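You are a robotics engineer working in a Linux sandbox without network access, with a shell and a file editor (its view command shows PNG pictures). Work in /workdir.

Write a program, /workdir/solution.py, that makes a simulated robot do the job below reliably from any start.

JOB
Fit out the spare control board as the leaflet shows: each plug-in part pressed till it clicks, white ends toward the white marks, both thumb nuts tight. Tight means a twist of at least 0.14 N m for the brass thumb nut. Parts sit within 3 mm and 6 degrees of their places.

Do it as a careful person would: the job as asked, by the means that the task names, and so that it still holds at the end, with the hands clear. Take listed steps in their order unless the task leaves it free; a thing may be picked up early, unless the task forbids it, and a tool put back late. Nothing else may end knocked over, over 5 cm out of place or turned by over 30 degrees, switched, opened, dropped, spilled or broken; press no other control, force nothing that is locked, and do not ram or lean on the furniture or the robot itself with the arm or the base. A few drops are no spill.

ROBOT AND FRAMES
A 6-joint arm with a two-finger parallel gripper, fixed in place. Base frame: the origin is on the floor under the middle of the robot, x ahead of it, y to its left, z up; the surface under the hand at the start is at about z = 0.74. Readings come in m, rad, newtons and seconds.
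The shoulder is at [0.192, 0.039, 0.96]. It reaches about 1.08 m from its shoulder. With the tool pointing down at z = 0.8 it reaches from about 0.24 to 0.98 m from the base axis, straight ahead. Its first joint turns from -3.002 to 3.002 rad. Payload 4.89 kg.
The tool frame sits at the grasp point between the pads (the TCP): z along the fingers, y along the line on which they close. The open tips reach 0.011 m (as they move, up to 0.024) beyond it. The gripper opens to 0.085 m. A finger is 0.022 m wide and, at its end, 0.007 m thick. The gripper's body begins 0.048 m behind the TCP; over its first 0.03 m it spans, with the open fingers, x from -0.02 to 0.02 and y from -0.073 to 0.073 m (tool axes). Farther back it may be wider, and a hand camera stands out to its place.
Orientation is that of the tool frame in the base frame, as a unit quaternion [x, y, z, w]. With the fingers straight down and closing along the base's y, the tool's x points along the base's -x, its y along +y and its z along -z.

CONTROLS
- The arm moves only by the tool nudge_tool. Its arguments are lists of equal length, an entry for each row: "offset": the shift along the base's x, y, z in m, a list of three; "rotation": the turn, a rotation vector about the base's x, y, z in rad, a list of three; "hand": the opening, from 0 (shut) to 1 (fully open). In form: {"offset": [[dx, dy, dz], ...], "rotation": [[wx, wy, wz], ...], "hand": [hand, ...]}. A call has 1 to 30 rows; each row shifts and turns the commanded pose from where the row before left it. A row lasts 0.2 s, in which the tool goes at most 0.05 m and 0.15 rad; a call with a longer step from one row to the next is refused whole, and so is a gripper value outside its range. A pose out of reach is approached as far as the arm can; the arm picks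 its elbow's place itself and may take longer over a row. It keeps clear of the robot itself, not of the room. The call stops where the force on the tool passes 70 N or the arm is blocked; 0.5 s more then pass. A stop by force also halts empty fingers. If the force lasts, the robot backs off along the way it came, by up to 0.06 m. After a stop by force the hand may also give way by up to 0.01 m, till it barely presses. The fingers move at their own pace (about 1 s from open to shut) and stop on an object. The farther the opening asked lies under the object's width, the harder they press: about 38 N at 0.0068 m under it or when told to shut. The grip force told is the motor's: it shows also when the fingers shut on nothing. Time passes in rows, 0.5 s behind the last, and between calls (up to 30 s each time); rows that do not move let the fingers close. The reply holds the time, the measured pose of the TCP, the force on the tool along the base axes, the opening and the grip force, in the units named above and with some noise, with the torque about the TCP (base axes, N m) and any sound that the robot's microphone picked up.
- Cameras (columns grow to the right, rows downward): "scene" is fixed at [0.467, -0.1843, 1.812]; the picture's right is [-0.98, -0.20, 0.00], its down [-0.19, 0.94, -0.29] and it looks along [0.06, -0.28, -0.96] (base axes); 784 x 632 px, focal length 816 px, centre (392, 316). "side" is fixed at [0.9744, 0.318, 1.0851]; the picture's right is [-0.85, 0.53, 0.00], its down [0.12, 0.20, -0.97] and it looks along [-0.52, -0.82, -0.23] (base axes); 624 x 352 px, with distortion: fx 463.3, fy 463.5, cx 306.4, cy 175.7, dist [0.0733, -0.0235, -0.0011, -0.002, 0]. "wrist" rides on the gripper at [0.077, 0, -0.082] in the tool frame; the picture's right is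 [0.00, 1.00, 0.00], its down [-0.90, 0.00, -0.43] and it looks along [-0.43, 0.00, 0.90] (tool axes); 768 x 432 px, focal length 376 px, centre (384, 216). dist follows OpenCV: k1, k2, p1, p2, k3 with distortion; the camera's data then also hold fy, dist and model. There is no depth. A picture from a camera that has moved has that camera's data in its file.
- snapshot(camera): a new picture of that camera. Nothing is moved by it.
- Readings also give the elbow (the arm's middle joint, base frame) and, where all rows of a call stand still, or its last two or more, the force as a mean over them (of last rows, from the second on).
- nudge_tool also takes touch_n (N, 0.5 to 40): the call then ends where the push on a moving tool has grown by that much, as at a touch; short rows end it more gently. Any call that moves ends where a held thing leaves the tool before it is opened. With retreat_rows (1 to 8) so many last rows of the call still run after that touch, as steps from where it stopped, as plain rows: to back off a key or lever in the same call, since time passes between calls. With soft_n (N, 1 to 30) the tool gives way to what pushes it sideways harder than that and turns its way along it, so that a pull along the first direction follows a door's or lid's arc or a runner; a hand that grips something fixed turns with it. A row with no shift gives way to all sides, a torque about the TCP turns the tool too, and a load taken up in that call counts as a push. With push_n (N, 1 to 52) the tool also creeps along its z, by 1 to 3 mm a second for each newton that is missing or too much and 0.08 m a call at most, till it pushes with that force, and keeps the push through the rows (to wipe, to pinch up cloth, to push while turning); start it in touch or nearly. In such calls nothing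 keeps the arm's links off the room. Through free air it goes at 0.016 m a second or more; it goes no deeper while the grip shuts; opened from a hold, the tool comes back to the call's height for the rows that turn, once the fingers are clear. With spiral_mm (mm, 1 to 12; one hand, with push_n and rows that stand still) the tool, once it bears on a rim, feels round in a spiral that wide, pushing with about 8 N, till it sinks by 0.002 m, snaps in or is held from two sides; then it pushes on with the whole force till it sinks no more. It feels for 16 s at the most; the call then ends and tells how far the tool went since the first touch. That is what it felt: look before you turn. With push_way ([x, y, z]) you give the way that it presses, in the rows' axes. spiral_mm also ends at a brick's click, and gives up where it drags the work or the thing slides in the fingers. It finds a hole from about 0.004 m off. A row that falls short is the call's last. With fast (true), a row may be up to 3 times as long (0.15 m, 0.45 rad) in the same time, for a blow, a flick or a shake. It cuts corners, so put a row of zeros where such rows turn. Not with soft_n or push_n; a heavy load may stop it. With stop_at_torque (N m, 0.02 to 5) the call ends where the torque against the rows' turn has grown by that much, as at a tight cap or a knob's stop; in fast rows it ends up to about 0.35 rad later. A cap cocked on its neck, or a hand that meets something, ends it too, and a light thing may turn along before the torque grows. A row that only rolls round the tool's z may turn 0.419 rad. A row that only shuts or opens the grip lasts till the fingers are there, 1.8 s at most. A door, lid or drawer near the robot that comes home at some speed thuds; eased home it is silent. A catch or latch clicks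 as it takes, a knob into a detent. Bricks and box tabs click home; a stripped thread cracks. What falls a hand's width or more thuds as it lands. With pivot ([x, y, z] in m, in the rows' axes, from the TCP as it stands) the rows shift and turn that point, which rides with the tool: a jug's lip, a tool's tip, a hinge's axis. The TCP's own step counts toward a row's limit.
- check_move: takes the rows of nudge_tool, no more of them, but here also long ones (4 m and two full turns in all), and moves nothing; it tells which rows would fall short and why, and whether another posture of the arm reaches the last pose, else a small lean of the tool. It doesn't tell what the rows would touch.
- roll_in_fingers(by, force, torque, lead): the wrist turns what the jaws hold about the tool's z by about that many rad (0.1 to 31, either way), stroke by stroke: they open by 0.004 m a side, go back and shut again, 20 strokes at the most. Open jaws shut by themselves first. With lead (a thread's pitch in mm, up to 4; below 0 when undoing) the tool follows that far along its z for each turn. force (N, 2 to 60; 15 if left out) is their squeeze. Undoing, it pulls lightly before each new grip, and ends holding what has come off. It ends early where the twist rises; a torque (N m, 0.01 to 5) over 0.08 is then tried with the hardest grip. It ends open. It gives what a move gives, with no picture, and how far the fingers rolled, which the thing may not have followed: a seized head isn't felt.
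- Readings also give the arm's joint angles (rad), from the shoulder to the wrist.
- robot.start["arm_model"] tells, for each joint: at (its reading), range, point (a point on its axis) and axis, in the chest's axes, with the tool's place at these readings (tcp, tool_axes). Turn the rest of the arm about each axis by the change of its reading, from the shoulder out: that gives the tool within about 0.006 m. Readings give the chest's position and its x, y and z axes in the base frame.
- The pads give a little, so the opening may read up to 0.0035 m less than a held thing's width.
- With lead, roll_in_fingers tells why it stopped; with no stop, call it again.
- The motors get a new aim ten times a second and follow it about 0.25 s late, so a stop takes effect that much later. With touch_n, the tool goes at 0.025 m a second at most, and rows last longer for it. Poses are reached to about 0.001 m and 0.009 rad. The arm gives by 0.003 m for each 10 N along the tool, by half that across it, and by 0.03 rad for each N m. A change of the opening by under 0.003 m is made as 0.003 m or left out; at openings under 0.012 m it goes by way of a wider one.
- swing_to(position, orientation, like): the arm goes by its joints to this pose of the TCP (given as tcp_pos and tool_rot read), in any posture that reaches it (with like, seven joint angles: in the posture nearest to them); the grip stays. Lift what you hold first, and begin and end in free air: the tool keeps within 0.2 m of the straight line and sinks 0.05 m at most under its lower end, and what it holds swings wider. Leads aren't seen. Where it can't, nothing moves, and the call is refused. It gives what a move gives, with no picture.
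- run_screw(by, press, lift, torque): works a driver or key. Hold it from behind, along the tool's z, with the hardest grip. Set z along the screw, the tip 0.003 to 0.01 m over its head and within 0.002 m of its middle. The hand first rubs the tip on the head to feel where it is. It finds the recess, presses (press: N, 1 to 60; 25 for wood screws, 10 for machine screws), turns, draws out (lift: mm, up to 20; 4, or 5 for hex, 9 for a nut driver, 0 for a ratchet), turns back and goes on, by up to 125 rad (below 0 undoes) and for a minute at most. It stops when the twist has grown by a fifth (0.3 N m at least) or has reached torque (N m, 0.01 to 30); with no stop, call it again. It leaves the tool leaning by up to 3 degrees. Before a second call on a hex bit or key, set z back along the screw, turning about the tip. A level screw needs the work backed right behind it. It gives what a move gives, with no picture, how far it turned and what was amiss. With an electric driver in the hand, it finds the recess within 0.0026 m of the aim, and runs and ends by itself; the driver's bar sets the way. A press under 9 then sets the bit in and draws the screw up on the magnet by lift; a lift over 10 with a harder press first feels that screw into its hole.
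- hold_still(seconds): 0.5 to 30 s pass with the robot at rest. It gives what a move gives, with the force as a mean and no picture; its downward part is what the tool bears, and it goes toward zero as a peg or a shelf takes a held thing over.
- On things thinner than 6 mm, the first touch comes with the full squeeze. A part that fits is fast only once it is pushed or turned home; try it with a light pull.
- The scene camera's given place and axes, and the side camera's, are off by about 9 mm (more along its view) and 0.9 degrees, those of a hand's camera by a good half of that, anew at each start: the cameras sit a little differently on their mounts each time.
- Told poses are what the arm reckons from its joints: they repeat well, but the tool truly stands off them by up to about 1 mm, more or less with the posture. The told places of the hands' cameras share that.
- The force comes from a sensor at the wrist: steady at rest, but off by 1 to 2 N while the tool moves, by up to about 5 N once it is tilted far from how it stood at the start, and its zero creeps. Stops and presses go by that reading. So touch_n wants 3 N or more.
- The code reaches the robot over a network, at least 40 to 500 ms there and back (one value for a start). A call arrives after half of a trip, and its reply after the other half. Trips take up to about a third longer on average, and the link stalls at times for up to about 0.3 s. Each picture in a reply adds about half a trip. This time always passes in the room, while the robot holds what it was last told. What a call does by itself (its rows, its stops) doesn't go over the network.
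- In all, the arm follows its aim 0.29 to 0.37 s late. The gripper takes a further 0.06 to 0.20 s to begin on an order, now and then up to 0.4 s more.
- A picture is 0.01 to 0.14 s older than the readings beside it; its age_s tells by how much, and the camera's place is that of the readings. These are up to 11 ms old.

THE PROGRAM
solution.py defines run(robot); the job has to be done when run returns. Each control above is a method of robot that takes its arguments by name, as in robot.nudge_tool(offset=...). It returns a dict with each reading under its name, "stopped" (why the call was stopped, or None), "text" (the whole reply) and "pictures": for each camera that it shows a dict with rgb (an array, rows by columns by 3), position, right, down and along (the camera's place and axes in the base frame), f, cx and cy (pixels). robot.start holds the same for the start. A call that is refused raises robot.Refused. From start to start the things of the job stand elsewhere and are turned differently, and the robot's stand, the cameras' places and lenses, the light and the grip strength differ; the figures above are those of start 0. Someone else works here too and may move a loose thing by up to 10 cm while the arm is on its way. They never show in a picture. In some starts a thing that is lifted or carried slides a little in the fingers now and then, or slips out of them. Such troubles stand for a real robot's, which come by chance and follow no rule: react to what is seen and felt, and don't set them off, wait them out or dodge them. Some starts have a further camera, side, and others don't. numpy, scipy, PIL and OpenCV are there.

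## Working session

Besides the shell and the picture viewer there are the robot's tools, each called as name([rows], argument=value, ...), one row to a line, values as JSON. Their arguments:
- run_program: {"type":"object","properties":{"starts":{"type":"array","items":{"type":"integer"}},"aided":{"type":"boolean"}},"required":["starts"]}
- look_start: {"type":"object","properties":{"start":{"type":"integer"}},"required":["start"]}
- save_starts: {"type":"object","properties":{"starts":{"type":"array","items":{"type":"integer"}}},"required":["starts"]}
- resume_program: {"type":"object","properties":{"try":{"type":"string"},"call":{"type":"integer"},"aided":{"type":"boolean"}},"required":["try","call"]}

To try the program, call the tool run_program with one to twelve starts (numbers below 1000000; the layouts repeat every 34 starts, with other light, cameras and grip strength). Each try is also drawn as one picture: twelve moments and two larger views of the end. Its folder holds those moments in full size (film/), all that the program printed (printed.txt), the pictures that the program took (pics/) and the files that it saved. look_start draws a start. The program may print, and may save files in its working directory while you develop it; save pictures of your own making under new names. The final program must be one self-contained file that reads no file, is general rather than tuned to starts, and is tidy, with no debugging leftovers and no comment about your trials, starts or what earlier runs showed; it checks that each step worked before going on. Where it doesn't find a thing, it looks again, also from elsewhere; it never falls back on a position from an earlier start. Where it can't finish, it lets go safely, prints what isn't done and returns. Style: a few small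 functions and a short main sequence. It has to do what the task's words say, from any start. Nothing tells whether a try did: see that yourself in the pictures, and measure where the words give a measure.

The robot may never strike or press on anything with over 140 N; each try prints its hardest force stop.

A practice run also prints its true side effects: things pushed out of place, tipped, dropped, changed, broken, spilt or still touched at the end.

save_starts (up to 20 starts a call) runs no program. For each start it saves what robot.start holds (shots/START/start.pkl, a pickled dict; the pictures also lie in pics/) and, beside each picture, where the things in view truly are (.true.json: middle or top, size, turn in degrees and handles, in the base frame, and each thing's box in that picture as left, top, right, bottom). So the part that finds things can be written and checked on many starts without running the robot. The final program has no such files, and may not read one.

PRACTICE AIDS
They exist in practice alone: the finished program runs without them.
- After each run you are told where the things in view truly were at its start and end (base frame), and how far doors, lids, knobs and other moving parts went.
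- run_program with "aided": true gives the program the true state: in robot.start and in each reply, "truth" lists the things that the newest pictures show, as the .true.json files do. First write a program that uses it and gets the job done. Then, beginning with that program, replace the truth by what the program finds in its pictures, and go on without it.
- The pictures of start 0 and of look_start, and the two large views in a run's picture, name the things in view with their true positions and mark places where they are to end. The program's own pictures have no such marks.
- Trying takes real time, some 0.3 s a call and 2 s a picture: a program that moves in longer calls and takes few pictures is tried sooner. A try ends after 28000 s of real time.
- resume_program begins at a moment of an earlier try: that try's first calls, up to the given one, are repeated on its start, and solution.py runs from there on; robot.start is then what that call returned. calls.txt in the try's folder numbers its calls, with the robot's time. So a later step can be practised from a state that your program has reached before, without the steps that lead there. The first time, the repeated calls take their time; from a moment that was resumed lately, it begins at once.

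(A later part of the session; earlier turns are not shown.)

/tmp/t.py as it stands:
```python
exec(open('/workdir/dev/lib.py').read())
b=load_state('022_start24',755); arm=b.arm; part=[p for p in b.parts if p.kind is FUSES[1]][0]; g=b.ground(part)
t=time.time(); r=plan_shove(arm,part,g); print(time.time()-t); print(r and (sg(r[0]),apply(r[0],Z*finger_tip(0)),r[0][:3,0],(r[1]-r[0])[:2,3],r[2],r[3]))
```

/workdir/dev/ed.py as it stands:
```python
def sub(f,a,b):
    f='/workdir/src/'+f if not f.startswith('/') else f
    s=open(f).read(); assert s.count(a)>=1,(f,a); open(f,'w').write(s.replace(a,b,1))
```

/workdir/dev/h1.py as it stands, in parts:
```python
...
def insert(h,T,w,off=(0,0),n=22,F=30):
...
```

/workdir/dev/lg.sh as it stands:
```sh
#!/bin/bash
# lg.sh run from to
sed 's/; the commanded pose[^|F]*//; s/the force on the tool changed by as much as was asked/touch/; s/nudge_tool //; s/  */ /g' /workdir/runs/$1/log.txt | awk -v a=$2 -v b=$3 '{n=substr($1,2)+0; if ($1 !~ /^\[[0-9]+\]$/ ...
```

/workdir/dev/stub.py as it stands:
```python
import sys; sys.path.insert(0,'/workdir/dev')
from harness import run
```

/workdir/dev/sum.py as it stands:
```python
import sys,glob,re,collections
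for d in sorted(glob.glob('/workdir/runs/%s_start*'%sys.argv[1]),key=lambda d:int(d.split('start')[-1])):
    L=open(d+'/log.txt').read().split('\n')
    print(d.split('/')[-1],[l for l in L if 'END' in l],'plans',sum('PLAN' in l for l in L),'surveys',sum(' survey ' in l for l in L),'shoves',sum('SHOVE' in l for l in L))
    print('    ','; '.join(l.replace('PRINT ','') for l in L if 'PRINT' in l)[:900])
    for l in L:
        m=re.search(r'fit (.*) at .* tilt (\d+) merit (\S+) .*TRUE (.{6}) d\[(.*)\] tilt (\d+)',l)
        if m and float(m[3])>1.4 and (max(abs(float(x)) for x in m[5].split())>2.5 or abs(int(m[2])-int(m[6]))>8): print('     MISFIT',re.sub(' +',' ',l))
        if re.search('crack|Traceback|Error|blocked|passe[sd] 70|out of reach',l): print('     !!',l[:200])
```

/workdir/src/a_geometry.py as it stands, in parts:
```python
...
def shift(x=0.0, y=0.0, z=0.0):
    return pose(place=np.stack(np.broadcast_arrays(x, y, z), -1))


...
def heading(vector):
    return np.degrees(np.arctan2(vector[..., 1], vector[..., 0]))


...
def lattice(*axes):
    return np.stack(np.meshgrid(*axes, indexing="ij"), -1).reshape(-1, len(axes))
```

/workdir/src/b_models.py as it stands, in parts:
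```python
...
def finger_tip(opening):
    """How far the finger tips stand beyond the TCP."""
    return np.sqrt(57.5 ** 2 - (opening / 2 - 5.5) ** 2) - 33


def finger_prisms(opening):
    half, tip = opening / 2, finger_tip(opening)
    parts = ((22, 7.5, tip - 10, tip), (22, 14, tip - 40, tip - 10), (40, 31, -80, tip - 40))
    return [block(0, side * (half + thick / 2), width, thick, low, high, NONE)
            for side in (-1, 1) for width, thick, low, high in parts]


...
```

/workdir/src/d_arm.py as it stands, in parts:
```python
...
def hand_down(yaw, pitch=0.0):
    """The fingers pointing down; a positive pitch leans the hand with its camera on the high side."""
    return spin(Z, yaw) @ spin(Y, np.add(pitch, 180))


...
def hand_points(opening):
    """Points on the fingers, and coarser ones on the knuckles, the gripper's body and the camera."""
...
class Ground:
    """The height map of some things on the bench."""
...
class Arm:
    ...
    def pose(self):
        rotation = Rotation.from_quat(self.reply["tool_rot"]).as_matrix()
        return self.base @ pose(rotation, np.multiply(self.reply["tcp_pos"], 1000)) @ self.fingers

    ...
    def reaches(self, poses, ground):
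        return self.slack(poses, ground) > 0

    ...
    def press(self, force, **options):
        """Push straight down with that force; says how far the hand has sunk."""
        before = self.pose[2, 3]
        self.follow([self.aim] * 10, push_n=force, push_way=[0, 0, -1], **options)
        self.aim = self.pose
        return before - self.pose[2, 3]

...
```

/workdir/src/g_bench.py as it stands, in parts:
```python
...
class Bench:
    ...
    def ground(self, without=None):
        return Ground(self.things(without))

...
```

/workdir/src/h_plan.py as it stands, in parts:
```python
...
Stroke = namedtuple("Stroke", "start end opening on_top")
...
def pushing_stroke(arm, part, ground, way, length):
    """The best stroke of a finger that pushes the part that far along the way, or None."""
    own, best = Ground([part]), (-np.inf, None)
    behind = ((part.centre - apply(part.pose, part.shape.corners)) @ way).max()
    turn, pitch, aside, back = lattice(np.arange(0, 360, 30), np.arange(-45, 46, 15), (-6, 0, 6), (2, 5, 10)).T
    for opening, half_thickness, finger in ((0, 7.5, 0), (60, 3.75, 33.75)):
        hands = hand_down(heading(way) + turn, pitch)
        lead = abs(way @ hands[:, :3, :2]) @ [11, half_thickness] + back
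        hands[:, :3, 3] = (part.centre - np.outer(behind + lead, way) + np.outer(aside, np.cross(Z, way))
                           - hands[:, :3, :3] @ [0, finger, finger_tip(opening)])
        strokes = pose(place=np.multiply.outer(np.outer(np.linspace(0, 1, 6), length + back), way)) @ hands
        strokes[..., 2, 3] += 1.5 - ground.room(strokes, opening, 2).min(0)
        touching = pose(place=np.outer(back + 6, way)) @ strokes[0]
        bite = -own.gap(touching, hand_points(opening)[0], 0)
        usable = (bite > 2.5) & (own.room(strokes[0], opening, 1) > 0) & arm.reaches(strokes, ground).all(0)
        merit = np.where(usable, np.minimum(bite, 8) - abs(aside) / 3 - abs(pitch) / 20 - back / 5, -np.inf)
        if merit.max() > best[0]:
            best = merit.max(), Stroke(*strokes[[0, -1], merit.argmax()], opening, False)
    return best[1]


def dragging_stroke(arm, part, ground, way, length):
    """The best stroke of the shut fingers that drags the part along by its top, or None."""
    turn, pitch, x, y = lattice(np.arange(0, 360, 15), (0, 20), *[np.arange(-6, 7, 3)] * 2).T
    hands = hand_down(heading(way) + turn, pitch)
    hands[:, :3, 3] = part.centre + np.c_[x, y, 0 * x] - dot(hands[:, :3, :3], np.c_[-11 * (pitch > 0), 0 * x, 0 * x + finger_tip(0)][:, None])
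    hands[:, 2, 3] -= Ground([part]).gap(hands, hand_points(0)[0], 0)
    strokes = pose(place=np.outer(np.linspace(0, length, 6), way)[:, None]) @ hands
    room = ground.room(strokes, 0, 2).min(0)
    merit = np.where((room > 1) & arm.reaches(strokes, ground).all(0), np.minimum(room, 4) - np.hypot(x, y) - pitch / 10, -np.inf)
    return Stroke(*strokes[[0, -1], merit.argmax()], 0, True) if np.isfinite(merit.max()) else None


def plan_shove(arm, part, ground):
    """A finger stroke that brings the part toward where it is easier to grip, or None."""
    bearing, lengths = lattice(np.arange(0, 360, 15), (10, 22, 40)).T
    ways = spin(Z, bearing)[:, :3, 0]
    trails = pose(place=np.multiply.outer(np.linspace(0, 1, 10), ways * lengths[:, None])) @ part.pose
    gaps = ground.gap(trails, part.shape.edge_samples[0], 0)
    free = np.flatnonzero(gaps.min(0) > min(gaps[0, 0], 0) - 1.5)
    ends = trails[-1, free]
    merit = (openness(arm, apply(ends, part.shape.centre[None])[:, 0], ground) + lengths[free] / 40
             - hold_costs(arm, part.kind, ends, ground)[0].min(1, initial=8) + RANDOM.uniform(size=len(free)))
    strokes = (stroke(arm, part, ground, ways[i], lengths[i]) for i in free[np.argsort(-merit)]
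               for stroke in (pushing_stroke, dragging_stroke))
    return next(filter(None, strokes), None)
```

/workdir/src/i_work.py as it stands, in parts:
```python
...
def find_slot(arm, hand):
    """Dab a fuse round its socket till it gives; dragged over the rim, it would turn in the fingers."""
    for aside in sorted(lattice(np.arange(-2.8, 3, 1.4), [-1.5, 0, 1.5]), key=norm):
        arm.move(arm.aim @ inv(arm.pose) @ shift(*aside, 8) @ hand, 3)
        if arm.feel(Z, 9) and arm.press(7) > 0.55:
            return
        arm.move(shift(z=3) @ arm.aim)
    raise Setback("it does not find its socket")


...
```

```bash
cd /workdir && dev/lg.sh 025_start24 0 2000 | grep -v "close_in True\|seat shift\|grip w" | cut -c1-150
```

```text
[755] PLAN blue fuse [150.6 27.1 2.8] NONE
[755] SHOVE blue fuse [150.6 27.1 2.8] ('+0', array([10.4, 38.6]), 0, True)
[760] stopped in row 4: touch F [ 0.9 0.8 -0.8] w 0.0
[762] stopped in row 3: touch F [0.3 0.7 2.7] w 0.0
[771] fit blue fuse at [150.5 27.1 2.3] tilt 87 merit 3.80 off 6 TRUE blue f d[ 0.1 0.8 -0.1] tilt 87
[771] PLAN blue fuse [150.5 27.1 2.3] NONE
[771] SHOVE blue fuse [150.5 27.1 2.3] ('+0', array([10.4, 38.6]), 0, True)
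[776] stopped in row 5: touch F [-0.2 1. 0.1] w 0.0
[778] stopped in row 3: touch F [1.7 0.9 2.9] w 0.0
[787] fit blue fuse at [150.7 26.9 2.5] tilt 87 merit 3.91 off 6 TRUE blue f d[-0.1 1. -0.3] tilt 87
[787] PLAN blue fuse [150.7 26.9 2.5] NONE
[787] SHOVE blue fuse [150.7 26.9 2.5] ('+0', array([10.4, 38.6]), 0, True)
[792] stopped in row 4: touch F [0.6 1.2 0. ] w 0.0
[794] stopped in row 2: touch F [2.2 3.5 1.2] w 0.0
[803] fit blue fuse at [150.5 26.9 2.8] tilt 87 merit 3.79 off 5 TRUE blue f d[ 0. 0.9 -0.6] tilt 87
[803] PLAN blue fuse [150.5 26.9 2.8] NONE
[803] SHOVE blue fuse [150.5 26.9 2.8] ('+0', array([10.4, 38.6]), 0, True)
[808] stopped in row 4: touch F [0.6 1.1 0.4] w 0.0
[810] stopped in row 2: touch F [0.7 0.6 3. ] w 0.0
[819] fit blue fuse at [150.5 26.9 2.6] tilt 87 merit 3.65 off 6 TRUE blue f d[ 0. 1. -0.3] tilt 87
[819] PLAN blue fuse [150.5 26.9 2.6] NONE
[819] SHOVE blue fuse [150.5 26.9 2.6] ('+0', array([10.4, 38.6]), 0, True)
[824] stopped in row 4: touch F [0.4 0.7 0. ] w 0.0
[835] fit blue fuse at [150.6 26.9 2.4] tilt 87 merit 2.59 off 33 TRUE blue f d[-0.1 1. -0.2] tilt 87
[835] PLAN blue fuse [150.6 26.9 2.4] NONE
[835] SHOVE blue fuse [150.6 26.9 2.4] ('+0', array([10.4, 38.6]), 0, True)
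[840] stopped in row 7: touch F [ 1.4 1.4 -0.8] w 0.0
[851] fit blue fuse at [160.7 64.1 2.2] tilt 87 merit 4.12 off 5 TRUE blue f d[-0.1 0.8 0.1] tilt 87
[851] PLAN blue fuse [161. 64. 2.] tilt 87 pick -3 w19+12 -> -3 +12 rest87 [ -21. -170.] tip [ 1.5 0. 20.6]
[853] track 0.3 shift [-0.3 -0. 0.2] TRUE blue f d[ 0.2 0.8 -0.1] tilt 87
[857] stopped in row 7: touch F [ 0.9 0.8 -0.2] w 30.8
[862] track 0.4 shift [-0.4 0. 0.2] TRUE blue f d[-0.5 0.4 0.5] tilt 87
[865] stopped in row 8: touch F [ 0.3 1. -0.1] w 19.2
[875] fit blue fuse at [ -29.7 -170.6 2.2] tilt 87 merit 4.39 off 5 TRUE blue f d[0.2 1.5 0. ] tilt 87
[875] PLAN blue fuse [ -30. -171. 2.] tilt 87 pick +66 w19+12 -> -20 +12 SEAT [ 83. -34.] tip [-8.5 0. 10.8]
[877] track 0.5 shift [0.2 0.4 0.2] TRUE blue f d[ 0. 1.1 -0.2] tilt 87
[881] stopped in row 7: touch F [-0.6 4.7 -1.7] w 31.1
[886] track 0.1 shift [-0.1 0. 0.1] TRUE blue f d[ 0.5 -0.3 0.2] tilt 1
[891] stopped in row 5: touch F [ 1.6 -1. 0.4] w 19.2
[892] press 7 sank 1.5
[893] press 12 sank 1.8
[894] heard: snap F [-1.4 -2.5 16.3] w 19.2
[894] press 17 sank 3.9
[894] press_home at [-0.2 1.1 -1.3]
[898] track 0.3 shift [ 0.1 0.3 -0.1] TRUE blue f d[-0.5 0.6 0.1] tilt 1
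[898] PLAN yellow fuse [337. 20. 2.] tilt 87 pick +3 w19+12 -> +3 +12 rest87 [ -21. -170.] tip [ 1.5 -0. 21.6]
[900] track 0.3 shift [0.2 0.2 0.1] TRUE yellow d[ 0. 0.7 -0.2] tilt 87
[904] stopped in row 8: touch F [0.5 1.8 0.2] w 31.1
[909] track 1.4 shift [ 1.3 -0. 0.5] TRUE yellow d[-0.7 1.4 0.7] tilt 88
[912] stopped in row 9: touch F [0.1 1.4 0.6] w 19.2
[921] fit yellow fuse at [ -30.3 -170. 2.2] tilt 87 merit 4.10 off 6 TRUE yellow d[-0.2 1. -0. ] tilt 87
[921] PLAN yellow fuse [ -30. -170. 2.] tilt 87 pick +67 w19+12 -> -20 +12 SEAT [110. -34.] tip [-8.7 -0. 11.3]
[923] track 0.2 shift [0.1 0.2 0.1] TRUE yellow d[-0.3 0.8 -0.1] tilt 87
[927] stopped in row 7: touch F [-0.7 5.2 -1.6] w 31.1
[932] track 0.1 shift [ 0.1 -0. -0.1] TRUE yellow d[1.6 0.3 1. ] tilt 1
[937] stopped in row 7: touch F [0.8 0.6 1.2] w 19.2
[938] press 7 sank 0.7
[939] press 12 sank 0.4
[940] heard: snap F [-1.2 -0.8 16.6] w 19.2
[940] press 17 sank 5.0
[940] press_home at [ 0.2 0.7 -1.3]
[944] track 0.1 shift [ 0. 0.1 -0. ] TRUE yellow d[-0.5 0.8 -0. ] tilt 1
[944] PLAN hood [255. -95. 27.] tilt 0 pick +0 w44+12 -> +0 +12 SEAT [ 0. 42.] tip [ 0. 0. -0.5]
[946] track 0.6 shift [ 0.6 -0.2 -0.1] TRUE vented d[0.1 0.8 0.1] tilt 0
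[954] track 0.8 shift [ 0.7 -0. 0.3] TRUE vented d[-0.1 0.8 -0.3] tilt 1
[958] stopped in row 16: touch F [ 0.4 1. -0.1] w 44.1
[958] lay_on_posts at [-0.2 -0.1 0.4]
[967] fit hood at [ 0.5 42. 49.6] tilt 0 merit 3.00 off 31 TRUE vented d[-0.9 0.9 -0.3] tilt 0
[967] PLAN thumb nut [ 70. -171. 7.] tilt 0 pick +0 w22+12 -> +0 +12 SEAT [-95. 42.] tip [-0. -0. 3.]
[969] track 0.3 shift [-0.3 -0.1 -0.1] TRUE brass d[-0.2 0.6 0.4] tilt 0
[977] track 0.5 shift [ 0.5 -0. 0.2] TRUE brass d[-0.1 1.2 1.7] tilt 1
[981] stopped in row 7: touch F [ 0.6 -0.1 -0.5] w 21.7
[981] lay_on_posts at [-0.4 0.5 6.6]
[982] roll_in_fingers fingers rolled: 16.232|strokes: 6 F [-0.1 0.8 -0.2] w 33.6
[983] roll_in_fingers fingers rolled: 15.708|strokes: 6 F [ 0.7 0.8 -0.7] w 32.5
[984] roll_in_fingers fingers rolled: 6.667|strokes: 5|stopped: the twist at the wrist rose to the torque asked for F [ 0.4 0.1 -1.6] w 32.5
[993] fit thumb nut at [-95.4 42.1 62.8] tilt 0 merit 4.35 off 4 TRUE brass d[0. 0.7 0.7] tilt 0
[993] PLAN thumb nut [ -49. -280. 7.] tilt 0 pick +0 w22+12 -> +0 +12 SEAT [95. 42.] tip [ 0. -0. 3.]
[996] track 0.0 shift [-0. -0. 0.] TRUE brass d[-0.1 1.3 0.3] tilt 0
[1004] track 0.2 shift [-0.2 0. -0.1] TRUE brass d[-0.1 0.3 0.8] tilt 0
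[1008] stopped in row 9: touch F [ 0.9 1.1 -0.3] w 21.3
[1008] lay_on_posts at [-1. 0.1 5.2]
[1009] roll_in_fingers fingers rolled: 16.581|strokes: 6 F [ 0.4 1.4 -0.9] w 32.5
[1010] roll_in_fingers fingers rolled: 15.708|strokes: 6 F [-0.2 0.7 -0.3] w 32.5
[1011] roll_in_fingers fingers rolled: 5.323|strokes: 4|stopped: the twist at the wrist rose to the torque asked for F [0.5 0. 0. ] w 32.9
[1020] fit thumb nut at [95. 42.2 62.7] tilt 0 merit 4.61 off 4 TRUE brass d[-0.4 0.6 0.5] tilt 0
[1020] PRINT []
```

```bash
cd /workdir && cat > /tmp/e4.py <<'EOF'
import sys; sys.path.insert(0,'/workdir/dev')
from ed import sub
sub('b_models.py','(22, 7.5, tip - 10, tip), (22, 14, tip - 40, tip - 10)','(22, 7.5, tip - 8, tip), (22, 14, tip - 40, tip - 8)')
sub('i_work.py','arm.press(7) > 0.55','arm.press(8) > 0.5')
s=open('/workdir/src/h_plan.py').read()
a=s.index('def dragging_stroke'); b=s.index('def plan_shove')
s=s[:a]+'''def dragging_stroke(arm, part, ground, way, length):
    """The best stroke of the shut fingers that drags the part along by its top, or None."""
    turn, pitch, x, y = lattice(np.arange(0, 360, 15), (0, 20), *[np.arange(-6, 7, 3)] * 2).T
    lowest = shift(np.where(pitch > 0, -11, 0), 0, finger_tip(0))
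    hands = pose(place=part.centre) @ shift(x, y) @ hand_down(heading(way) + turn, pitch) @ inv(lowest)
    hands[:, 2, 3] -= Ground([part]).gap(hands, hand_points(0)[0], 0)
    strokes = pose(place=np.outer(np.linspace(0, length, 6), way)[:, None]) @ hands
    room = ground.room(strokes, 0, 2).min(0)
    merit = np.minimum(room, 4) - np.hypot(x, y) / 3 - pitch / 20 + RANDOM.uniform(size=len(room))
    usable = np.flatnonzero((room > 1.5) & arm.reaches(strokes, ground).all(0))
    return Stroke(*strokes[[0, -1], usable[merit[usable].argmax()]], 0, True) if len(usable) else None


'''+s[b:]
s=s.replace('''        merit = np.where(usable, np.minimum(bite, 8) - abs(aside) / 3 - abs(pitch) / 20 - back / 5, -np.inf)
''','''        merit = np.minimum(bite, 8) - abs(aside) / 3 - abs(pitch) / 20 - back / 5 + RANDOM.uniform(size=len(bite))
        merit[~usable] = -np.inf
''')
open('/workdir/src/h_plan.py','w').write(s)
EOF
python3 /tmp/e4.py; python3 /tmp/t.py; cp dev/stub.py solution.py
```

```text
0.9320414066314697
('+0', array([147.58,  27.06,   5.78]), array([ 0.97, -0.26, -0.  ]), array([10.35, 38.64]), 0, True)
```

run_program(starts=[12,17,18,20,21,23,30,33], aided=true)

```text
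start 12: the program ran to its end; ended at 2114 s after 815 calls; force stops 0; side effects: none; picture: runs/026_start12/film.png
truly, at the start (base frame, m): vented hood middle [0.588, -0.05, 0.767], turned -1.0 degrees; stepper driver middle [0.645, 0.386, 0.748], turned -140.0 degrees; stepper driver middle [0.418, 0.447, 0.748], turned 166.0 degrees; stepper driver middle [0.434, 0.382, 0.748], turned 0.0 degrees; stepper driver middle [0.473, 0.213, 0.748], turned 141.0 degrees; processor module middle [0.452, 0.138, 0.748], turned 152.0 degrees; orange relay middle [0.438, 0.328, 0.748], turned 113.0 degrees; orange relay middle [0.536, 0.576, 0.748], turned -63.0 degrees; red fuse middle [0.779, -0.002, 0.742], turned -57.0 degrees; blue fuse middle [0.699, 0.137, 0.747], turned 9.0 degrees; yellow fuse middle [0.402, 0.053, 0.742], turned -6.0 degrees; brass thumb nut middle [0.61, 0.155, 0.759], turned 144.0 degrees; brass thumb nut middle [0.596, 0.29, 0.759], turned 94.0 degrees; control board leaflet middle [0.845, 0.299, 0.873], turned -89.0 degrees; fuse and hood holder middle [0.589, -0.021, 0.756], turned -91.0 degrees
truly, at the end (base frame, m): vented hood middle [0.649, 0.24, 0.789], turned 90.0 degrees; stepper driver middle [0.649, 0.259, 0.768], turned -89.0 degrees; stepper driver middle [0.649, 0.298, 0.768], turned -89.0 degrees; stepper driver middle [0.649, 0.183, 0.768], turned -89.0 degrees; stepper driver middle [0.649, 0.221, 0.768], turned -89.0 degrees; processor module middle [0.573, 0.32, 0.764], turned -90.0 degrees; orange relay middle [0.573, 0.261, 0.77], turned 91.0 degrees; orange relay middle [0.573, 0.222, 0.769], turned 91.0 degrees; red fuse middle [0.574, 0.184, 0.764], turned -89.0 degrees; blue fuse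 middle [0.574, 0.157, 0.764], turned -89.0 degrees; yellow fuse middle [0.574, 0.13, 0.764], turned -89.0 degrees; brass thumb nut middle [0.649, 0.145, 0.803], turned -103.0 degrees; brass thumb nut middle [0.649, 0.335, 0.803], turned 171.0 degrees; fuse and hood holder middle [0.589, -0.021, 0.756], turned -91.0 degrees; control board leaflet middle [0.845, 0.299, 0.873], turned -89.0 degrees; module holder middle [0.602, 0.48, 0.747], turned -90.0 degrees
truly, parts that move: light switch rocker turns from -7 (shut) to 7 (open) degrees: 7 at the start, 7 to 7 on the way, 7 at the end
The board is fitted out.

start 17: the program ran to its end; ended at 1961 s after 703 calls; force stops 0; side effects: none; picture: runs/026_start17/film.png
truly, at the start (base frame, m): vented hood middle [0.54, -0.067, 0.767], turned 9.0 degrees; stepper driver middle [0.477, 0.374, 0.748], turned 99.0 degrees; stepper driver middle [0.437, 0.561, 0.748], turned 73.0 degrees; stepper driver middle [0.701, 0.166, 0.754], turned 1.0 degrees; stepper driver middle [0.448, 0.195, 0.748], turned 9.0 degrees; processor module middle [0.477, 0.302, 0.748], turned 48.0 degrees; orange relay middle [0.377, 0.264, 0.748], turned 142.0 degrees; orange relay middle [0.783, 0.541, 0.748], turned 5.0 degrees; red fuse middle [0.483, 0.121, 0.742], turned -177.0 degrees; blue fuse middle [0.728, 0.307, 0.742], turned -38.0 degrees; yellow fuse middle [0.357, 0.198, 0.742], turned 102.0 degrees; brass thumb nut middle [0.559, 0.088, 0.747], turned -67.0 degrees; brass thumb nut middle [0.597, 0.126, 0.759], turned 101.0 degrees; fuse and hood holder middle [0.536, -0.038, 0.756], turned -81.0 degrees; bar towel middle [0.743, -0.262, 0.76], its own corners [[0.703, -0.145, 0.741],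 [0.785, -0.222, 0.741], [0.737, -0.351, 0.741], [0.626, -0.298, 0.743]], 27% lying open; control board leaflet middle [0.863, 0.254, 0.873], turned -93.0 degrees
truly, at the end (base frame, m): vented hood middle [0.649, 0.24, 0.789], turned -90.0 degrees; stepper driver middle [0.649, 0.297, 0.768], turned -90.0 degrees; stepper driver middle [0.649, 0.183, 0.768], turned -90.0 degrees; stepper driver middle [0.649, 0.259, 0.768], turned -90.0 degrees; stepper driver middle [0.649, 0.221, 0.768], turned -90.0 degrees; processor module middle [0.573, 0.32, 0.764], turned -89.0 degrees; orange relay middle [0.573, 0.262, 0.769], turned 91.0 degrees; orange relay middle [0.573, 0.222, 0.769], turned 90.0 degrees; red fuse middle [0.573, 0.184, 0.764], turned -89.0 degrees; blue fuse middle [0.573, 0.157, 0.764], turned -90.0 degrees; yellow fuse middle [0.574, 0.13, 0.764], turned -89.0 degrees; brass thumb nut middle [0.649, 0.335, 0.803], turned -104.0 degrees; brass thumb nut middle [0.649, 0.145, 0.803], turned 84.0 degrees; control board leaflet middle [0.863, 0.254, 0.873], turned -93.0 degrees; fuse and hood holder middle [0.536, -0.038, 0.756], turned -81.0 degrees; module holder middle [0.602, 0.48, 0.747], turned -90.0 degrees
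truly, parts that move: light switch rocker turns from -7 (shut) to 7 (open) degrees: 7 at the start, 7 to 7 on the way, 7 at the end
The board is fitted out.

start 18: the program ran to its end; ended at 2117 s after 844 calls; force stops 0; side effects: none; picture: runs/026_start18/film.png
truly, at the start (base frame, m): vented hood middle [0.753, 0.232, 0.767], turned 39.0 degrees; stepper driver middle [0.501, 0.703, 0.748], turned 25.0 degrees; stepper driver middle [0.493, 0.373, 0.754], turned -138.0 degrees; stepper driver middle [0.428, 0.805, 0.748], turned -31.0 degrees; stepper driver middle [0.35, 0.395, 0.748], turned 100.0 degrees; processor module middle [0.429, 0.351, 0.748], turned 167.0 degrees; orange relay middle [0.367, 0.491, 0.748], turned 163.0 degrees; orange relay middle [0.532, 0.651, 0.748], turned 56.0 degrees; red fuse middle [0.57, 0.617, 0.742], turned -69.0 degrees; blue fuse middle [0.586, 0.28, 0.742], turned -45.0 degrees; yellow fuse middle [0.521, 0.283, 0.742], turned -157.0 degrees; brass thumb nut middle [0.728, 0.46, 0.747], turned -7.0 degrees; brass thumb nut middle [0.6, 0.242, 0.747], turned -83.0 degrees; fuse and hood holder middle [0.735, 0.254, 0.756], turned -51.0 degrees
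truly, at the end (base frame, m): vented hood middle [0.573, 0.487, 0.789], turned 135.0 degrees; stepper driver middle [0.585, 0.474, 0.768], turned -45.0 degrees; stepper driver middle [0.559, 0.501, 0.768], turned -45.0 degrees; stepper driver middle [0.612, 0.447, 0.768], turned -45.0 degrees; stepper driver middle [0.532, 0.527, 0.768], turned -44.0 degrees; processor module middle [0.462, 0.49, 0.764], turned -45.0 degrees; orange relay middle [0.502, 0.449, 0.769], turned -45.0 degrees; orange relay middle [0.531, 0.421, 0.769], turned 135.0 degrees; red fuse middle [0.558, 0.394, 0.764], turned -45.0 degrees; blue fuse middle [0.577, 0.375, 0.764], turned 135.0 degrees; yellow fuse middle [0.596, 0.356, 0.764], turned -45.0 degrees; brass thumb nut middle [0.505, 0.554, 0.803], turned -96.0 degrees; brass thumb nut middle [0.639, 0.42, 0.803], turned -96.0 degrees; control board leaflet middle [0.735, 0.648, 0.873], turned -45.0 degrees; fuse and hood holder middle [0.735, 0.254, 0.756], turned -51.0 degrees; module holder middle [0.369, 0.624, 0.747], turned -45.0 degrees
truly, parts that move: light switch rocker turns from -7 (shut) to 7 (open) degrees: 7 at the start, 7 to 7 on the way, 7 at the end
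The board is fitted out.

start 20: the program ran to its end; ended at 2112 s after 778 calls; force stops 0; side effects: none; picture: runs/026_start20/film.png
truly, at the start (base frame, m): vented hood middle [0.605, 0.02, 0.767], turned 1.0 degrees; stepper driver middle [0.401, 0.546, 0.748], turned 27.0 degrees; stepper driver middle [0.732, 0.302, 0.748], turned -59.0 degrees; stepper driver middle [0.738, 0.369, 0.748], turned 140.0 degrees; stepper driver middle [0.71, 0.418, 0.748], turned 50.0 degrees; processor module middle [0.593, 0.658, 0.748], turned 21.0 degrees; orange relay middle [0.407, 0.462, 0.748], turned -24.0 degrees; orange relay middle [0.748, 0.507, 0.748], turned -98.0 degrees; red fuse middle [0.726, 0.156, 0.742], turned 63.0 degrees; blue fuse middle [0.687, 0.153, 0.751], turned -90.0 degrees; yellow fuse middle [0.628, 0.15, 0.748], turned -86.0 degrees; brass thumb nut middle [0.543, 0.217, 0.759], turned -23.0 degrees; brass thumb nut middle [0.582, -0.043, 0.747], turned 66.0 degrees; module holder middle [0.602, 0.53, 0.747], turned -90.0 degrees
truly, at the end (base frame, m): vented hood middle [0.649, 0.29, 0.789], turned 90.0 degrees; stepper driver middle [0.649, 0.347, 0.768], turned -91.0 degrees; stepper driver middle [0.649, 0.271, 0.768], turned -89.0 degrees; stepper driver middle [0.649, 0.308, 0.768], turned -89.0 degrees; stepper driver middle [0.649, 0.233, 0.768], turned -90.0 degrees; processor module middle [0.573, 0.37, 0.764], turned -90.0 degrees; orange relay middle [0.573, 0.312, 0.769], turned 89.0 degrees; orange relay middle [0.573, 0.272, 0.769], turned 90.0 degrees; red fuse middle [0.573, 0.234, 0.764], turned -90.0 degrees; blue fuse middle [0.574, 0.207, 0.764], turned -90.0 degrees; yellow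 fuse middle [0.573, 0.18, 0.764], turned -90.0 degrees; brass thumb nut middle [0.649, 0.385, 0.803], turned -36.0 degrees; brass thumb nut middle [0.649, 0.195, 0.803], turned -113.0 degrees; fuse and hood holder middle [0.605, 0.049, 0.756], turned -89.0 degrees; control board leaflet middle [0.879, 0.304, 0.873], turned -91.0 degrees; module holder middle [0.602, 0.53, 0.747], turned -90.0 degrees
truly, parts that move: light switch rocker turns from -7 (shut) to 7 (open) degrees: 7 at the start, 7 to 7 on the way, 7 at the end
The board is fitted out.

start 21: the program ran to its end; ended at 1857 s after 748 calls; force stops 0; side effects: none; picture: runs/026_start21/film.png
truly, at the start (base frame, m): vented hood middle [0.821, 0.315, 0.767], turned 46.0 degrees; stepper driver middle [0.459, 0.461, 0.748], turned -96.0 degrees; stepper driver middle [0.481, 0.881, 0.748], turned -98.0 degrees; stepper driver middle [0.403, 0.826, 0.748], turned -6.0 degrees; stepper driver middle [0.618, 0.729, 0.748], turned 71.0 degrees; processor module middle [0.385, 0.47, 0.748], turned -131.0 degrees; orange relay middle [0.295, 0.482, 0.748], turned -48.0 degrees; orange relay middle [0.603, 0.33, 0.748], turned 59.0 degrees; red fuse middle [0.488, 0.411, 0.742], turned 4.0 degrees; blue fuse middle [0.673, 0.219, 0.742], turned -169.0 degrees; yellow fuse middle [0.581, 0.253, 0.742], turned -29.0 degrees; brass thumb nut middle [0.703, 0.642, 0.747], turned 99.0 degrees; brass thumb nut middle [0.609, 0.552, 0.76], turned 149.0 degrees
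truly, at the end (base frame, m): vented hood middle [0.643, 0.558, 0.789], turned 135.0 degrees; stepper driver middle [0.602, 0.598, 0.768], turned -45.0 degrees; stepper driver middle [0.683, 0.518, 0.768], turned -45.0 degrees; stepper driver middle [0.656, 0.544, 0.768], turned -44.0 degrees; stepper driver middle [0.629, 0.571, 0.768], turned -45.0 degrees; processor module middle [0.533, 0.561, 0.764], turned -45.0 degrees; orange relay middle [0.602, 0.491, 0.769], turned 135.0 degrees; orange relay middle [0.573, 0.52, 0.769], turned -45.0 degrees; red fuse middle [0.629, 0.465, 0.764], turned -45.0 degrees; blue fuse middle [0.648, 0.446, 0.764], turned -45.0 degrees; yellow fuse middle [0.667, 0.427, 0.764], turned -45.0 degrees; brass thumb nut middle [0.576, 0.625, 0.803], turned 151.0 degrees; brass thumb nut middle [0.71, 0.491, 0.803], turned 34.0 degrees; fuse and hood holder middle [0.801, 0.335, 0.756], turned -44.0 degrees; control board leaflet middle [0.803, 0.718, 0.873], turned -45.0 degrees; module holder middle [0.44, 0.694, 0.747], turned -45.0 degrees
truly, parts that move: light switch rocker turns from -7 (shut) to 7 (open) degrees: 7 at the start, 7 to 7 on the way, 7 at the end
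The board is fitted out.

start 23: the program ran to its end; ended at 1830 s after 738 calls; force stops 0; side effects: none; picture: runs/026_start23/film.png
truly, at the start (base frame, m): vented hood middle [0.504, 0.398, 0.767], turned 54.0 degrees; stepper driver middle [0.2, 0.983, 0.748], turned -128.0 degrees; stepper driver middle [0.049, 0.631, 0.748], turned -146.0 degrees; stepper driver middle [-0.017, 0.803, 0.748], turned -82.0 degrees; stepper driver middle [0.272, 0.844, 0.748], turned 76.0 degrees; processor module middle [0.192, 0.505, 0.748], turned -159.0 degrees; orange relay middle [0.321, 0.746, 0.753], turned 44.0 degrees; orange relay middle [0.136, 0.555, 0.748], turned -136.0 degrees; red fuse middle [0.48, 0.646, 0.742], turned 149.0 degrees; blue fuse middle [0.412, 0.669, 0.742], turned -122.0 degrees; yellow fuse middle [0.394, 0.734, 0.742], turned -77.0 degrees; brass thumb nut middle [0.274, 0.442, 0.747], turned 126.0 degrees; brass thumb nut middle [0.239, 0.725, 0.759], turned 99.0 degrees
truly, at the end (base frame, m): vented hood middle [0.325, 0.664, 0.789], turned 135.0 degrees; stepper driver middle [0.365, 0.624, 0.768], turned -44.0 degrees; stepper driver middle [0.338, 0.65, 0.768], turned -45.0 degrees; stepper driver middle [0.284, 0.704, 0.768], turned -44.0 degrees; stepper driver middle [0.311, 0.677, 0.768], turned -45.0 degrees; processor module middle [0.215, 0.667, 0.764], turned -45.0 degrees; orange relay middle [0.255, 0.626, 0.769], turned -44.0 degrees; orange relay middle [0.283, 0.598, 0.769], turned 136.0 degrees; red fuse middle [0.311, 0.571, 0.764], turned -43.0 degrees; blue fuse middle [0.33, 0.552, 0.764], turned 135.0 degrees; yellow fuse middle [0.349, 0.533, 0.764], turned -45.0 degrees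; brass thumb nut middle [0.257, 0.731, 0.803], turned 172.0 degrees; brass thumb nut middle [0.392, 0.597, 0.803], turned -125.0 degrees; fuse and hood holder middle [0.48, 0.416, 0.756], turned -36.0 degrees; control board leaflet middle [0.492, 0.827, 0.873], turned -45.0 degrees; module holder middle [0.122, 0.8, 0.747], turned -45.0 degrees
truly, parts that move: light switch rocker turns from -7 (shut) to 7 (open) degrees: 7 at the start, 7 to 7 on the way, 7 at the end
The board is fitted out.

start 30: the program ran to its end; ended at 2204 s after 926 calls; force stops 0; side effects: none; picture: runs/026_start30/film.png
truly, at the start (base frame, m): vented hood middle [0.6, -0.023, 0.767], turned 14.0 degrees; stepper driver middle [0.425, 0.295, 0.748], turned -137.0 degrees; stepper driver middle [0.677, 0.448, 0.748], turned -96.0 degrees; stepper driver middle [0.883, 0.541, 0.748], turned 121.0 degrees; stepper driver middle [0.706, 0.346, 0.752], turned -25.0 degrees; processor module middle [0.38, 0.483, 0.748], turned 105.0 degrees; orange relay middle [0.452, 0.358, 0.748], turned 137.0 degrees; orange relay middle [0.723, 0.419, 0.748], turned 165.0 degrees; red fuse middle [0.659, 0.125, 0.742], turned 105.0 degrees; blue fuse middle [0.588, 0.043, 0.757], turned -78.0 degrees; yellow fuse middle [0.547, 0.127, 0.742], turned 137.0 degrees; brass thumb nut middle [0.449, 0.049, 0.747], turned 1.0 degrees; brass thumb nut middle [0.436, 0.183, 0.747], turned -90.0 degrees; module holder middle [0.602, 0.53, 0.747], turned -90.0 degrees
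truly, at the end (base frame, m): vented hood middle [0.649, 0.29, 0.789], turned -90.0 degrees; stepper driver middle [0.649, 0.347, 0.768], turned -90.0 degrees; stepper driver middle [0.649, 0.271, 0.768], turned -90.0 degrees; stepper driver middle [0.649, 0.233, 0.768], turned -89.0 degrees; stepper driver middle [0.649, 0.309, 0.768], turned -90.0 degrees; processor module middle [0.573, 0.37, 0.763], turned -89.0 degrees; orange relay middle [0.573, 0.312, 0.769], turned 90.0 degrees; orange relay middle [0.573, 0.272, 0.769], turned 91.0 degrees; red fuse middle [0.573, 0.234, 0.764], turned -90.0 degrees; blue fuse middle [0.574, 0.207, 0.764], turned -90.0 degrees; yellow fuse middle [0.573, 0.18, 0.764], turned -90.0 degrees; brass thumb nut middle [0.649, 0.385, 0.803], turned 106.0 degrees; brass thumb nut middle [0.649, 0.195, 0.803], turned -130.0 degrees; fuse and hood holder middle [0.593, 0.005, 0.756], turned -76.0 degrees; control board leaflet middle [0.869, 0.273, 0.873], turned -92.0 degrees; bar towel middle [0.743, -0.212, 0.76], its own corners [[0.703, -0.095, 0.741], [0.785, -0.172, 0.741], [0.737, -0.301, 0.741], [0.626, -0.248, 0.743]], 27% lying open
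truly, parts that move: light switch rocker turns from -7 (shut) to 7 (open) degrees: 7 at the start, 7 to 7 on the way, 7 at the end
The board is fitted out.

start 33: the program ran to its end; ended at 1824 s after 727 calls; force stops 0; side effects: none; picture: runs/026_start33/film.png
truly, at the start (base frame, m): vented hood middle [0.9, 0.076, 0.767], turned 56.0 degrees; stepper driver middle [0.326, 0.363, 0.748], turned 15.0 degrees; stepper driver middle [0.414, 0.449, 0.748], turned 35.0 degrees; stepper driver middle [0.575, 0.598, 0.748], turned -27.0 degrees; stepper driver middle [0.667, 0.428, 0.748], turned -122.0 degrees; processor module middle [0.383, 0.213, 0.748], turned -36.0 degrees; orange relay middle [0.487, 0.594, 0.748], turned -113.0 degrees; orange relay middle [0.485, 0.183, 0.748], turned 40.0 degrees; red fuse middle [0.577, 0.121, 0.742], turned 0.0 degrees; blue fuse middle [0.559, 0.204, 0.742], turned 161.0 degrees; yellow fuse middle [0.569, -0.016, 0.742], turned 83.0 degrees; brass thumb nut middle [0.528, 0.134, 0.747], turned -56.0 degrees; brass thumb nut middle [0.779, 0.086, 0.747], turned 98.0 degrees
truly, at the end (base frame, m): vented hood middle [0.714, 0.275, 0.789], turned 135.0 degrees; stepper driver middle [0.673, 0.315, 0.768], turned -45.0 degrees; stepper driver middle [0.727, 0.262, 0.768], turned -45.0 degrees; stepper driver middle [0.754, 0.235, 0.768], turned -46.0 degrees; stepper driver middle [0.7, 0.288, 0.768], turned -45.0 degrees; processor module middle [0.603, 0.278, 0.764], turned -45.0 degrees; orange relay middle [0.672, 0.208, 0.769], turned -45.0 degrees; orange relay middle [0.644, 0.237, 0.769], turned -45.0 degrees; red fuse middle [0.699, 0.182, 0.764], turned -45.0 degrees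; blue fuse middle [0.718, 0.162, 0.764], turned -45.0 degrees; yellow fuse middle [0.738, 0.144, 0.764], turned -45.0 degrees; brass thumb nut middle [0.781, 0.208, 0.803], turned -23.0 degrees; brass thumb nut middle [0.646, 0.342, 0.803], turned 158.0 degrees; fuse and hood holder middle [0.876, 0.092, 0.756], turned -34.0 degrees; control board leaflet middle [0.874, 0.435, 0.873], turned -45.0 degrees; module holder middle [0.511, 0.412, 0.747], turned -45.0 degrees
truly, parts that move: light switch rocker turns from -7 (shut) to 7 (open) degrees: 7 at the start, 7 to 7 on the way, 7 at the end
The board is fitted out.
```

```bash
cd /workdir && python3 dev/sum.py 026 | cut -c1-600
```

```text
026_start12 ['[815] END cpu 126 real 980 rss 588'] plans 26 surveys 1 shoves 0
     [590] blue fuse: it did not click; [815] The board is fitted out.
     MISFIT [134] fit stepper driver at [245.9 -84. 26.8] tilt 179 merit 1.44 off 9 TRUE vented d[43.1 62.4 -0.6] tilt 0
     MISFIT [140] fit stepper driver at [250.6 -78.6 26.8] tilt 180 merit 1.45 off 9 TRUE vented d[38.4 57. -0.6] tilt 0
     MISFIT [146] fit stepper driver at [257.1 62.6 26.8] tilt 179 merit 1.50 off 17 TRUE vented d[ 31.9 -84.2 -0.6] tilt 0
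     MISFIT [152] fit stepper driver at [255. 75.8 26.8] tilt 179 merit 1.51 off 9 TRUE red fu d[-11.6 94.2 -25.7] tilt 87
026_start17 ['[703] END cpu 109 real 878 rss 625'] plans 23 surveys 2 shoves 0
     [582] yellow fuse: it did not click; [703] The board is fitted out.
026_start18 ['[844] END cpu 129 real 969 rss 602'] plans 29 surveys 4 shoves 0
     [613] blue fuse: it was lost on the way; [677] yellow fuse: it did not click; [750] thumb nut: it was lost on the way; [844] The board is fitted out.
026_start20 ['[778] END cpu 131 real 969 rss 662'] plans 28 surveys 2 shoves 2
     [778] The board is fitted out.
026_start21 ['[748] END cpu 130 real 881 rss 557'] plans 25 surveys 3 shoves 0
     [253] stepper driver: it was lost on the way; [429] stepper driver: it was lost on the way; [748] The board is fitted out.
026_start23 ['[738] END cpu 120 real 882 rss 562'] plans 27 surveys 2 shoves 0
     [453] relay: it was lost on the way; [738] The board is fitted out.
026_start30 ['[926] END cpu 159 real 1046 rss 734'] plans 34 surveys 2 shoves 7
     [377] stepper driver: the way to it is barred; [713] yellow fuse: it did not click; [748] yellow fuse: it did not click; [784] yellow fuse: it did not click; [926] The board is fitted out.
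     !! [377]     nudge_tool out of reach, approached as far as the arm can: row 7 (row 7: joint 3 at its end (1 is at the shoulder) F [ 0.2 -3.  -1.7] w 0.0
     !! [379]     nudge_tool out of reach, approached as far as the arm can: row 4 (row 4: joint 3 at its end (1 is at the shoulder) F [-0.6 -3.7 -2. ] w 4.0
026_start33 ['[727] END cpu 122 real 880 rss 573'] plans 24 surveys 2 shoves 0
     [727] The board is fitted out.
     !! [20]     nudge_tool out of reach, approached as far as the arm can: row 13 (row 13: the arm would meet the robot's body F [ 0.5  1.4 -1.6] w 85.3
     !! [80]     nudge_tool out of reach, approached as far as the arm can: row 5 (row 5: joint 3 at its end (1 is at the shoulder) F [ 0.3  0.7 -0.4] w 85.3
```

```bash
cd /workdir && for s in 12 17 18 20 21 23 30 33; do echo == $s; sed 's/  */ /g' runs/026_start$s/log.txt | awk '/PLAN/{p=($0~/fuse.*SEAT/); if(p){printf "\n%s %s ",$1,$3; for(i=1;i<=NF;i++) if($i=="->") printf "%s:",$(i+1)}} p&&/track.*tilt [0-9]$/&&!/tilt 8[0-9]/{match($0,/d\[.*/); printf " %s",substr($0,RSTART)} p&&/ press [0-9]/{printf " %sN:%s",$3,$5} p&&/snap/{printf " SNAP"} p&&/PRINT/{printf " FAIL"}'; echo; done
```

```text
== 12

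[520] red -20: d[1. 2.5 0.2] tilt 0 8N:0.9 12N:0.1 17N:0.2 22N:0.2 SNAP 30N:6.5 d[-1.2 2.9 -0.3] tilt 2
[568] blue -20: d[0.1 2.5 0.7] tilt 1 8N:0.6 12N:0.1 17N:0.2 22N:0.2 30N:2.5 FAIL
[605] blue -20: d[0.5 2.4 0.4] tilt 2 8N:1.2 12N:0.1 17N:0.1 SNAP 22N:5.6 d[-1.1 3.2 -0.5] tilt 1
[661] yellow -20: d[0.4 2.9 0.5] tilt 1 8N:0.1 8N:0.1 8N:0.1 8N:0.2 8N:0.1 8N:0.1 8N:0.1 8N:0.4 8N:0.1 8N:0.1 8N:-0.1 8N:1.1 12N:0.2 17N:0.4 SNAP 22N:4.8 d[-1. 2.9 -0.6] tilt 1
== 17

[489] red -40: d[0.2 0.7 0.2] tilt 1 8N:1.5 12N:0.2 SNAP 17N:5.2 d[-0.9 -0. -0.3] tilt 1
[535] blue -20: d[0.9 0.5 0.1] tilt 0 8N:0.7 12N:-0.0 17N:0.2 22N:0.3 SNAP 30N:6.9 d[-0.7 -0.1 -0.5] tilt 1
[560] yellow -20: d[ 0. 0.2 -0.3] tilt 1 8N:0.6 12N:0.1 17N:0.2 22N:0.2 30N:2.4 FAIL
[598] yellow -20: d[-0.3 -0.1 0.3] tilt 0 8N:0.5 8N:2.4 12N:-0.0 17N:0.3 SNAP 22N:5.6 d[-1.1 0.5 -0.2] tilt 2
== 18

[554] red -20: d[-0.8 -0.5 -0.6] tilt 1 8N:0.9 12N:0.7 17N:1.8 SNAP 22N:3.6 d[-0.6 -0.4 -0.4] tilt 1
[603] blue -20: FAIL
[632] blue -40: d[ 0.2 0.2 -0.1] tilt 0 8N:0.7 12N:0.1 17N:0.2 SNAP 22N:5.2 d[-0.8 -0.4 -0.2] tilt 1
[656] yellow -29: d[-0.5 -0.6 0.1] tilt 1 8N:0.7 12N:0.1 17N:0.2 22N:0.7 30N:8.9 FAIL
[692] yellow -20: d[-0.1 -0.2 -0.1] tilt 0 8N:1.0 12N:0.3 17N:0.4 SNAP 22N:5.0 d[-0.9 -0.5 -0.2] tilt 1
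== 20

[555] red -20: d[ 0.2 -0.8 -0.7] tilt 1 8N:1.5 12N:1.5 SNAP 17N:3.5 d[ 0.1 -0.7 -0.2] tilt 0
[631] blue -20: d[ 0.3 -0.6 -0.2] tilt 1 8N:0.8 12N:0.1 17N:0.1 SNAP 22N:5.6 d[-0.1 -0.1 -0. ] tilt 1
[678] yellow -20: d[ 0.5 -0.7 -0.1] tilt 1 8N:1.9 12N:0.8 SNAP 17N:3.4 d[ 0.1 -0.8 -0.2] tilt 0
== 21

[597] red -29: d[-0.9 -0. 0.3] tilt 0 8N:1.0 12N:1.6 SNAP 17N:4.0 d[-1.2 0.5 -0.5] tilt 0
[621] blue -40: d[-1.6 0.3 -0.5] tilt 1 8N:2.5 12N:0.1 17N:0.2 22N:0.2 SNAP 30N:6.0 d[-1.5 0.1 -0. ] tilt 1
[646] yellow -29: d[-1.5 0.4 -0.8] tilt 1 8N:0.7 12N:0.5 17N:0.1 SNAP 22N:5.2 d[-1.5 0.3 -0.4] tilt 1
== 23

[536] red -20: d[ 0. 0.5 -0.6] tilt 0 8N:0.6 12N:0.1 17N:0.2 SNAP 22N:5.2 d[-0.1 0.5 -0.2] tilt 0
[583] blue -20: d[0.7 0.3 0.1] tilt 0 8N:1.5 12N:0.3 17N:0.1 SNAP 22N:5.4 d[-0.2 0.2 -0.3] tilt 1
[631] yellow -20: d[0. 0.7 0.2] tilt 0 8N:0.0 8N:2.3 12N:0.0 17N:0.2 SNAP 22N:4.8 d[-0.5 0.1 -0.1] tilt 3
== 30

[636] red -40: d[-0.5 1. -0.4] tilt 1 8N:0.2 8N:0.8 12N:0.2 17N:0.2 22N:1.6 SNAP 30N:7.6 d[-0.8 -0.4 -0.2] tilt 1
[665] blue +0: d[-0. 0. -0.9] tilt 0 d[-0. -0.7 -0.1] tilt 1 8N:1.0 12N:0.0 17N:0.1 SNAP 22N:6.0 d[-0.5 -0.2 0.1] tilt 1
[688] yellow -40: d[-0.6 0.6 -0.5] tilt 1 8N:0.3 8N:0.7 12N:0.1 17N:0.3 22N:1.4 30N:10.4 FAIL
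[727] yellow -29: d[-0.3 0.5 0.3] tilt 1 8N:0.6 12N:0.1 17N:0.2 22N:0.9 30N:9.9 FAIL
[763] yellow -29: d[ 0.3 0.8 -0.4] tilt 1 8N:0.8 12N:0.1 17N:0.2 22N:1.0 30N:10.4 FAIL
[799] yellow -29:
[813] yellow -20: d[-0.5 0.2 0.4] tilt 1 8N:0.2 8N:0.2 8N:0.4 8N:1.5 12N:1.5 SNAP 17N:3.8 d[-0.6 -0. -0.4] tilt 0
== 33

[551] red -20: d[ 2. -1.2 -0.1] tilt 0 8N:1.1 12N:1.5 SNAP 17N:3.7 d[ 0.6 -0.4 -0.3] tilt 1
[599] blue -20: d[ 1.1 -0.9 -0.3] tilt 0 8N:1.2 12N:1.9 SNAP 17N:4.2 d[ 1.3 -1.3 -0.2] tilt 1
[623] yellow -20: d[ 1.7 -0.8 -0.4] tilt 0 8N:1.0 12N:2.1 SNAP 17N:3.4 d[ 1.2 -0.4 -0.1] tilt 1
```

```bash
cd /workdir && dev/lg.sh 026_start30 360 392 | cut -c1-250; grep "out of reach" runs/026_start33/log.txt; grep "cal " runs/026_start33/log.txt runs/026_start30/log.txt
```

```text
[361] track 0.6 shift [0.5 0.1 0.2] TRUE steppe d[-1.1 -0.8 -0.1] tilt 2
[361] PLAN stepper driver [-249.7 276.7 8.4] NONE
[361] SHOVE stepper driver [-249.7 276.7 8.4] ('+45', array([-26.1, 7. ]), 60, False)
[367] close_in True miss [ 0.7 -0.2 -0. ] 0.4 deg
[376] fit stepper driver at [-264.5 283.9 8.4] tilt 95 merit 3.46 off 8 TRUE steppe d[-1.2 -0.6 -1. ] tilt 96
[376] PLAN stepper driver [-264.5 283.9 8.4] NONE
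[376] SHOVE stepper driver [-264.5 283.9 8.4] ('+45', array([-40.6, 10.9]), 0, False)
[377] out of reach, approached as far as the arm can: row 7 (row 7: joint 3 at its end (1 is at the shoulder) F [ 0.2 -3. -1.7] w 0.0
[377] PRINT stepper driver: the way to it is barred
[379] out of reach, approached as far as the arm can: row 4 (row 4: joint 3 at its end (1 is at the shoulder) F [-0.6 -3.7 -2. ] w 4.0
[385] fit stepper driver at [-264.6 283.7 8.4] tilt 95 merit 3.41 off 8 TRUE steppe d[-1.1 -0.5 -1. ] tilt 96
[385] PLAN stepper driver [-264.6 283.7 8.4] NONE
[385] SHOVE stepper driver [-264.6 283.7 8.4] ('+45', array([-42., 0.]), 60, False)
[390] close_in True miss [ 0.4 -0.2 0.3] 0.3 deg
[20]     nudge_tool out of reach, approached as far as the arm can: row 13 (row 13: the arm would meet the robot's body F [ 0.5  1.4 -1.6] w 85.3
[80]     nudge_tool out of reach, approached as far as the arm can: row 5 (row 5: joint 3 at its end (1 is at the shoulder) F [ 0.3  0.7 -0.4] w 85.3
runs/026_start33/log.txt:[19] cal True base [-302.8 -658.1 -742.5] fingers [ 0.  -0.8  0.3] mount [ 2.5  1.5 -6. ] cpu 7
runs/026_start30/log.txt:[18] cal True base [ 287.2 -610.5 -738.4] fingers [-0.   0.6  0.1] mount [-5.7  1.4 -3.1] cpu 7
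```

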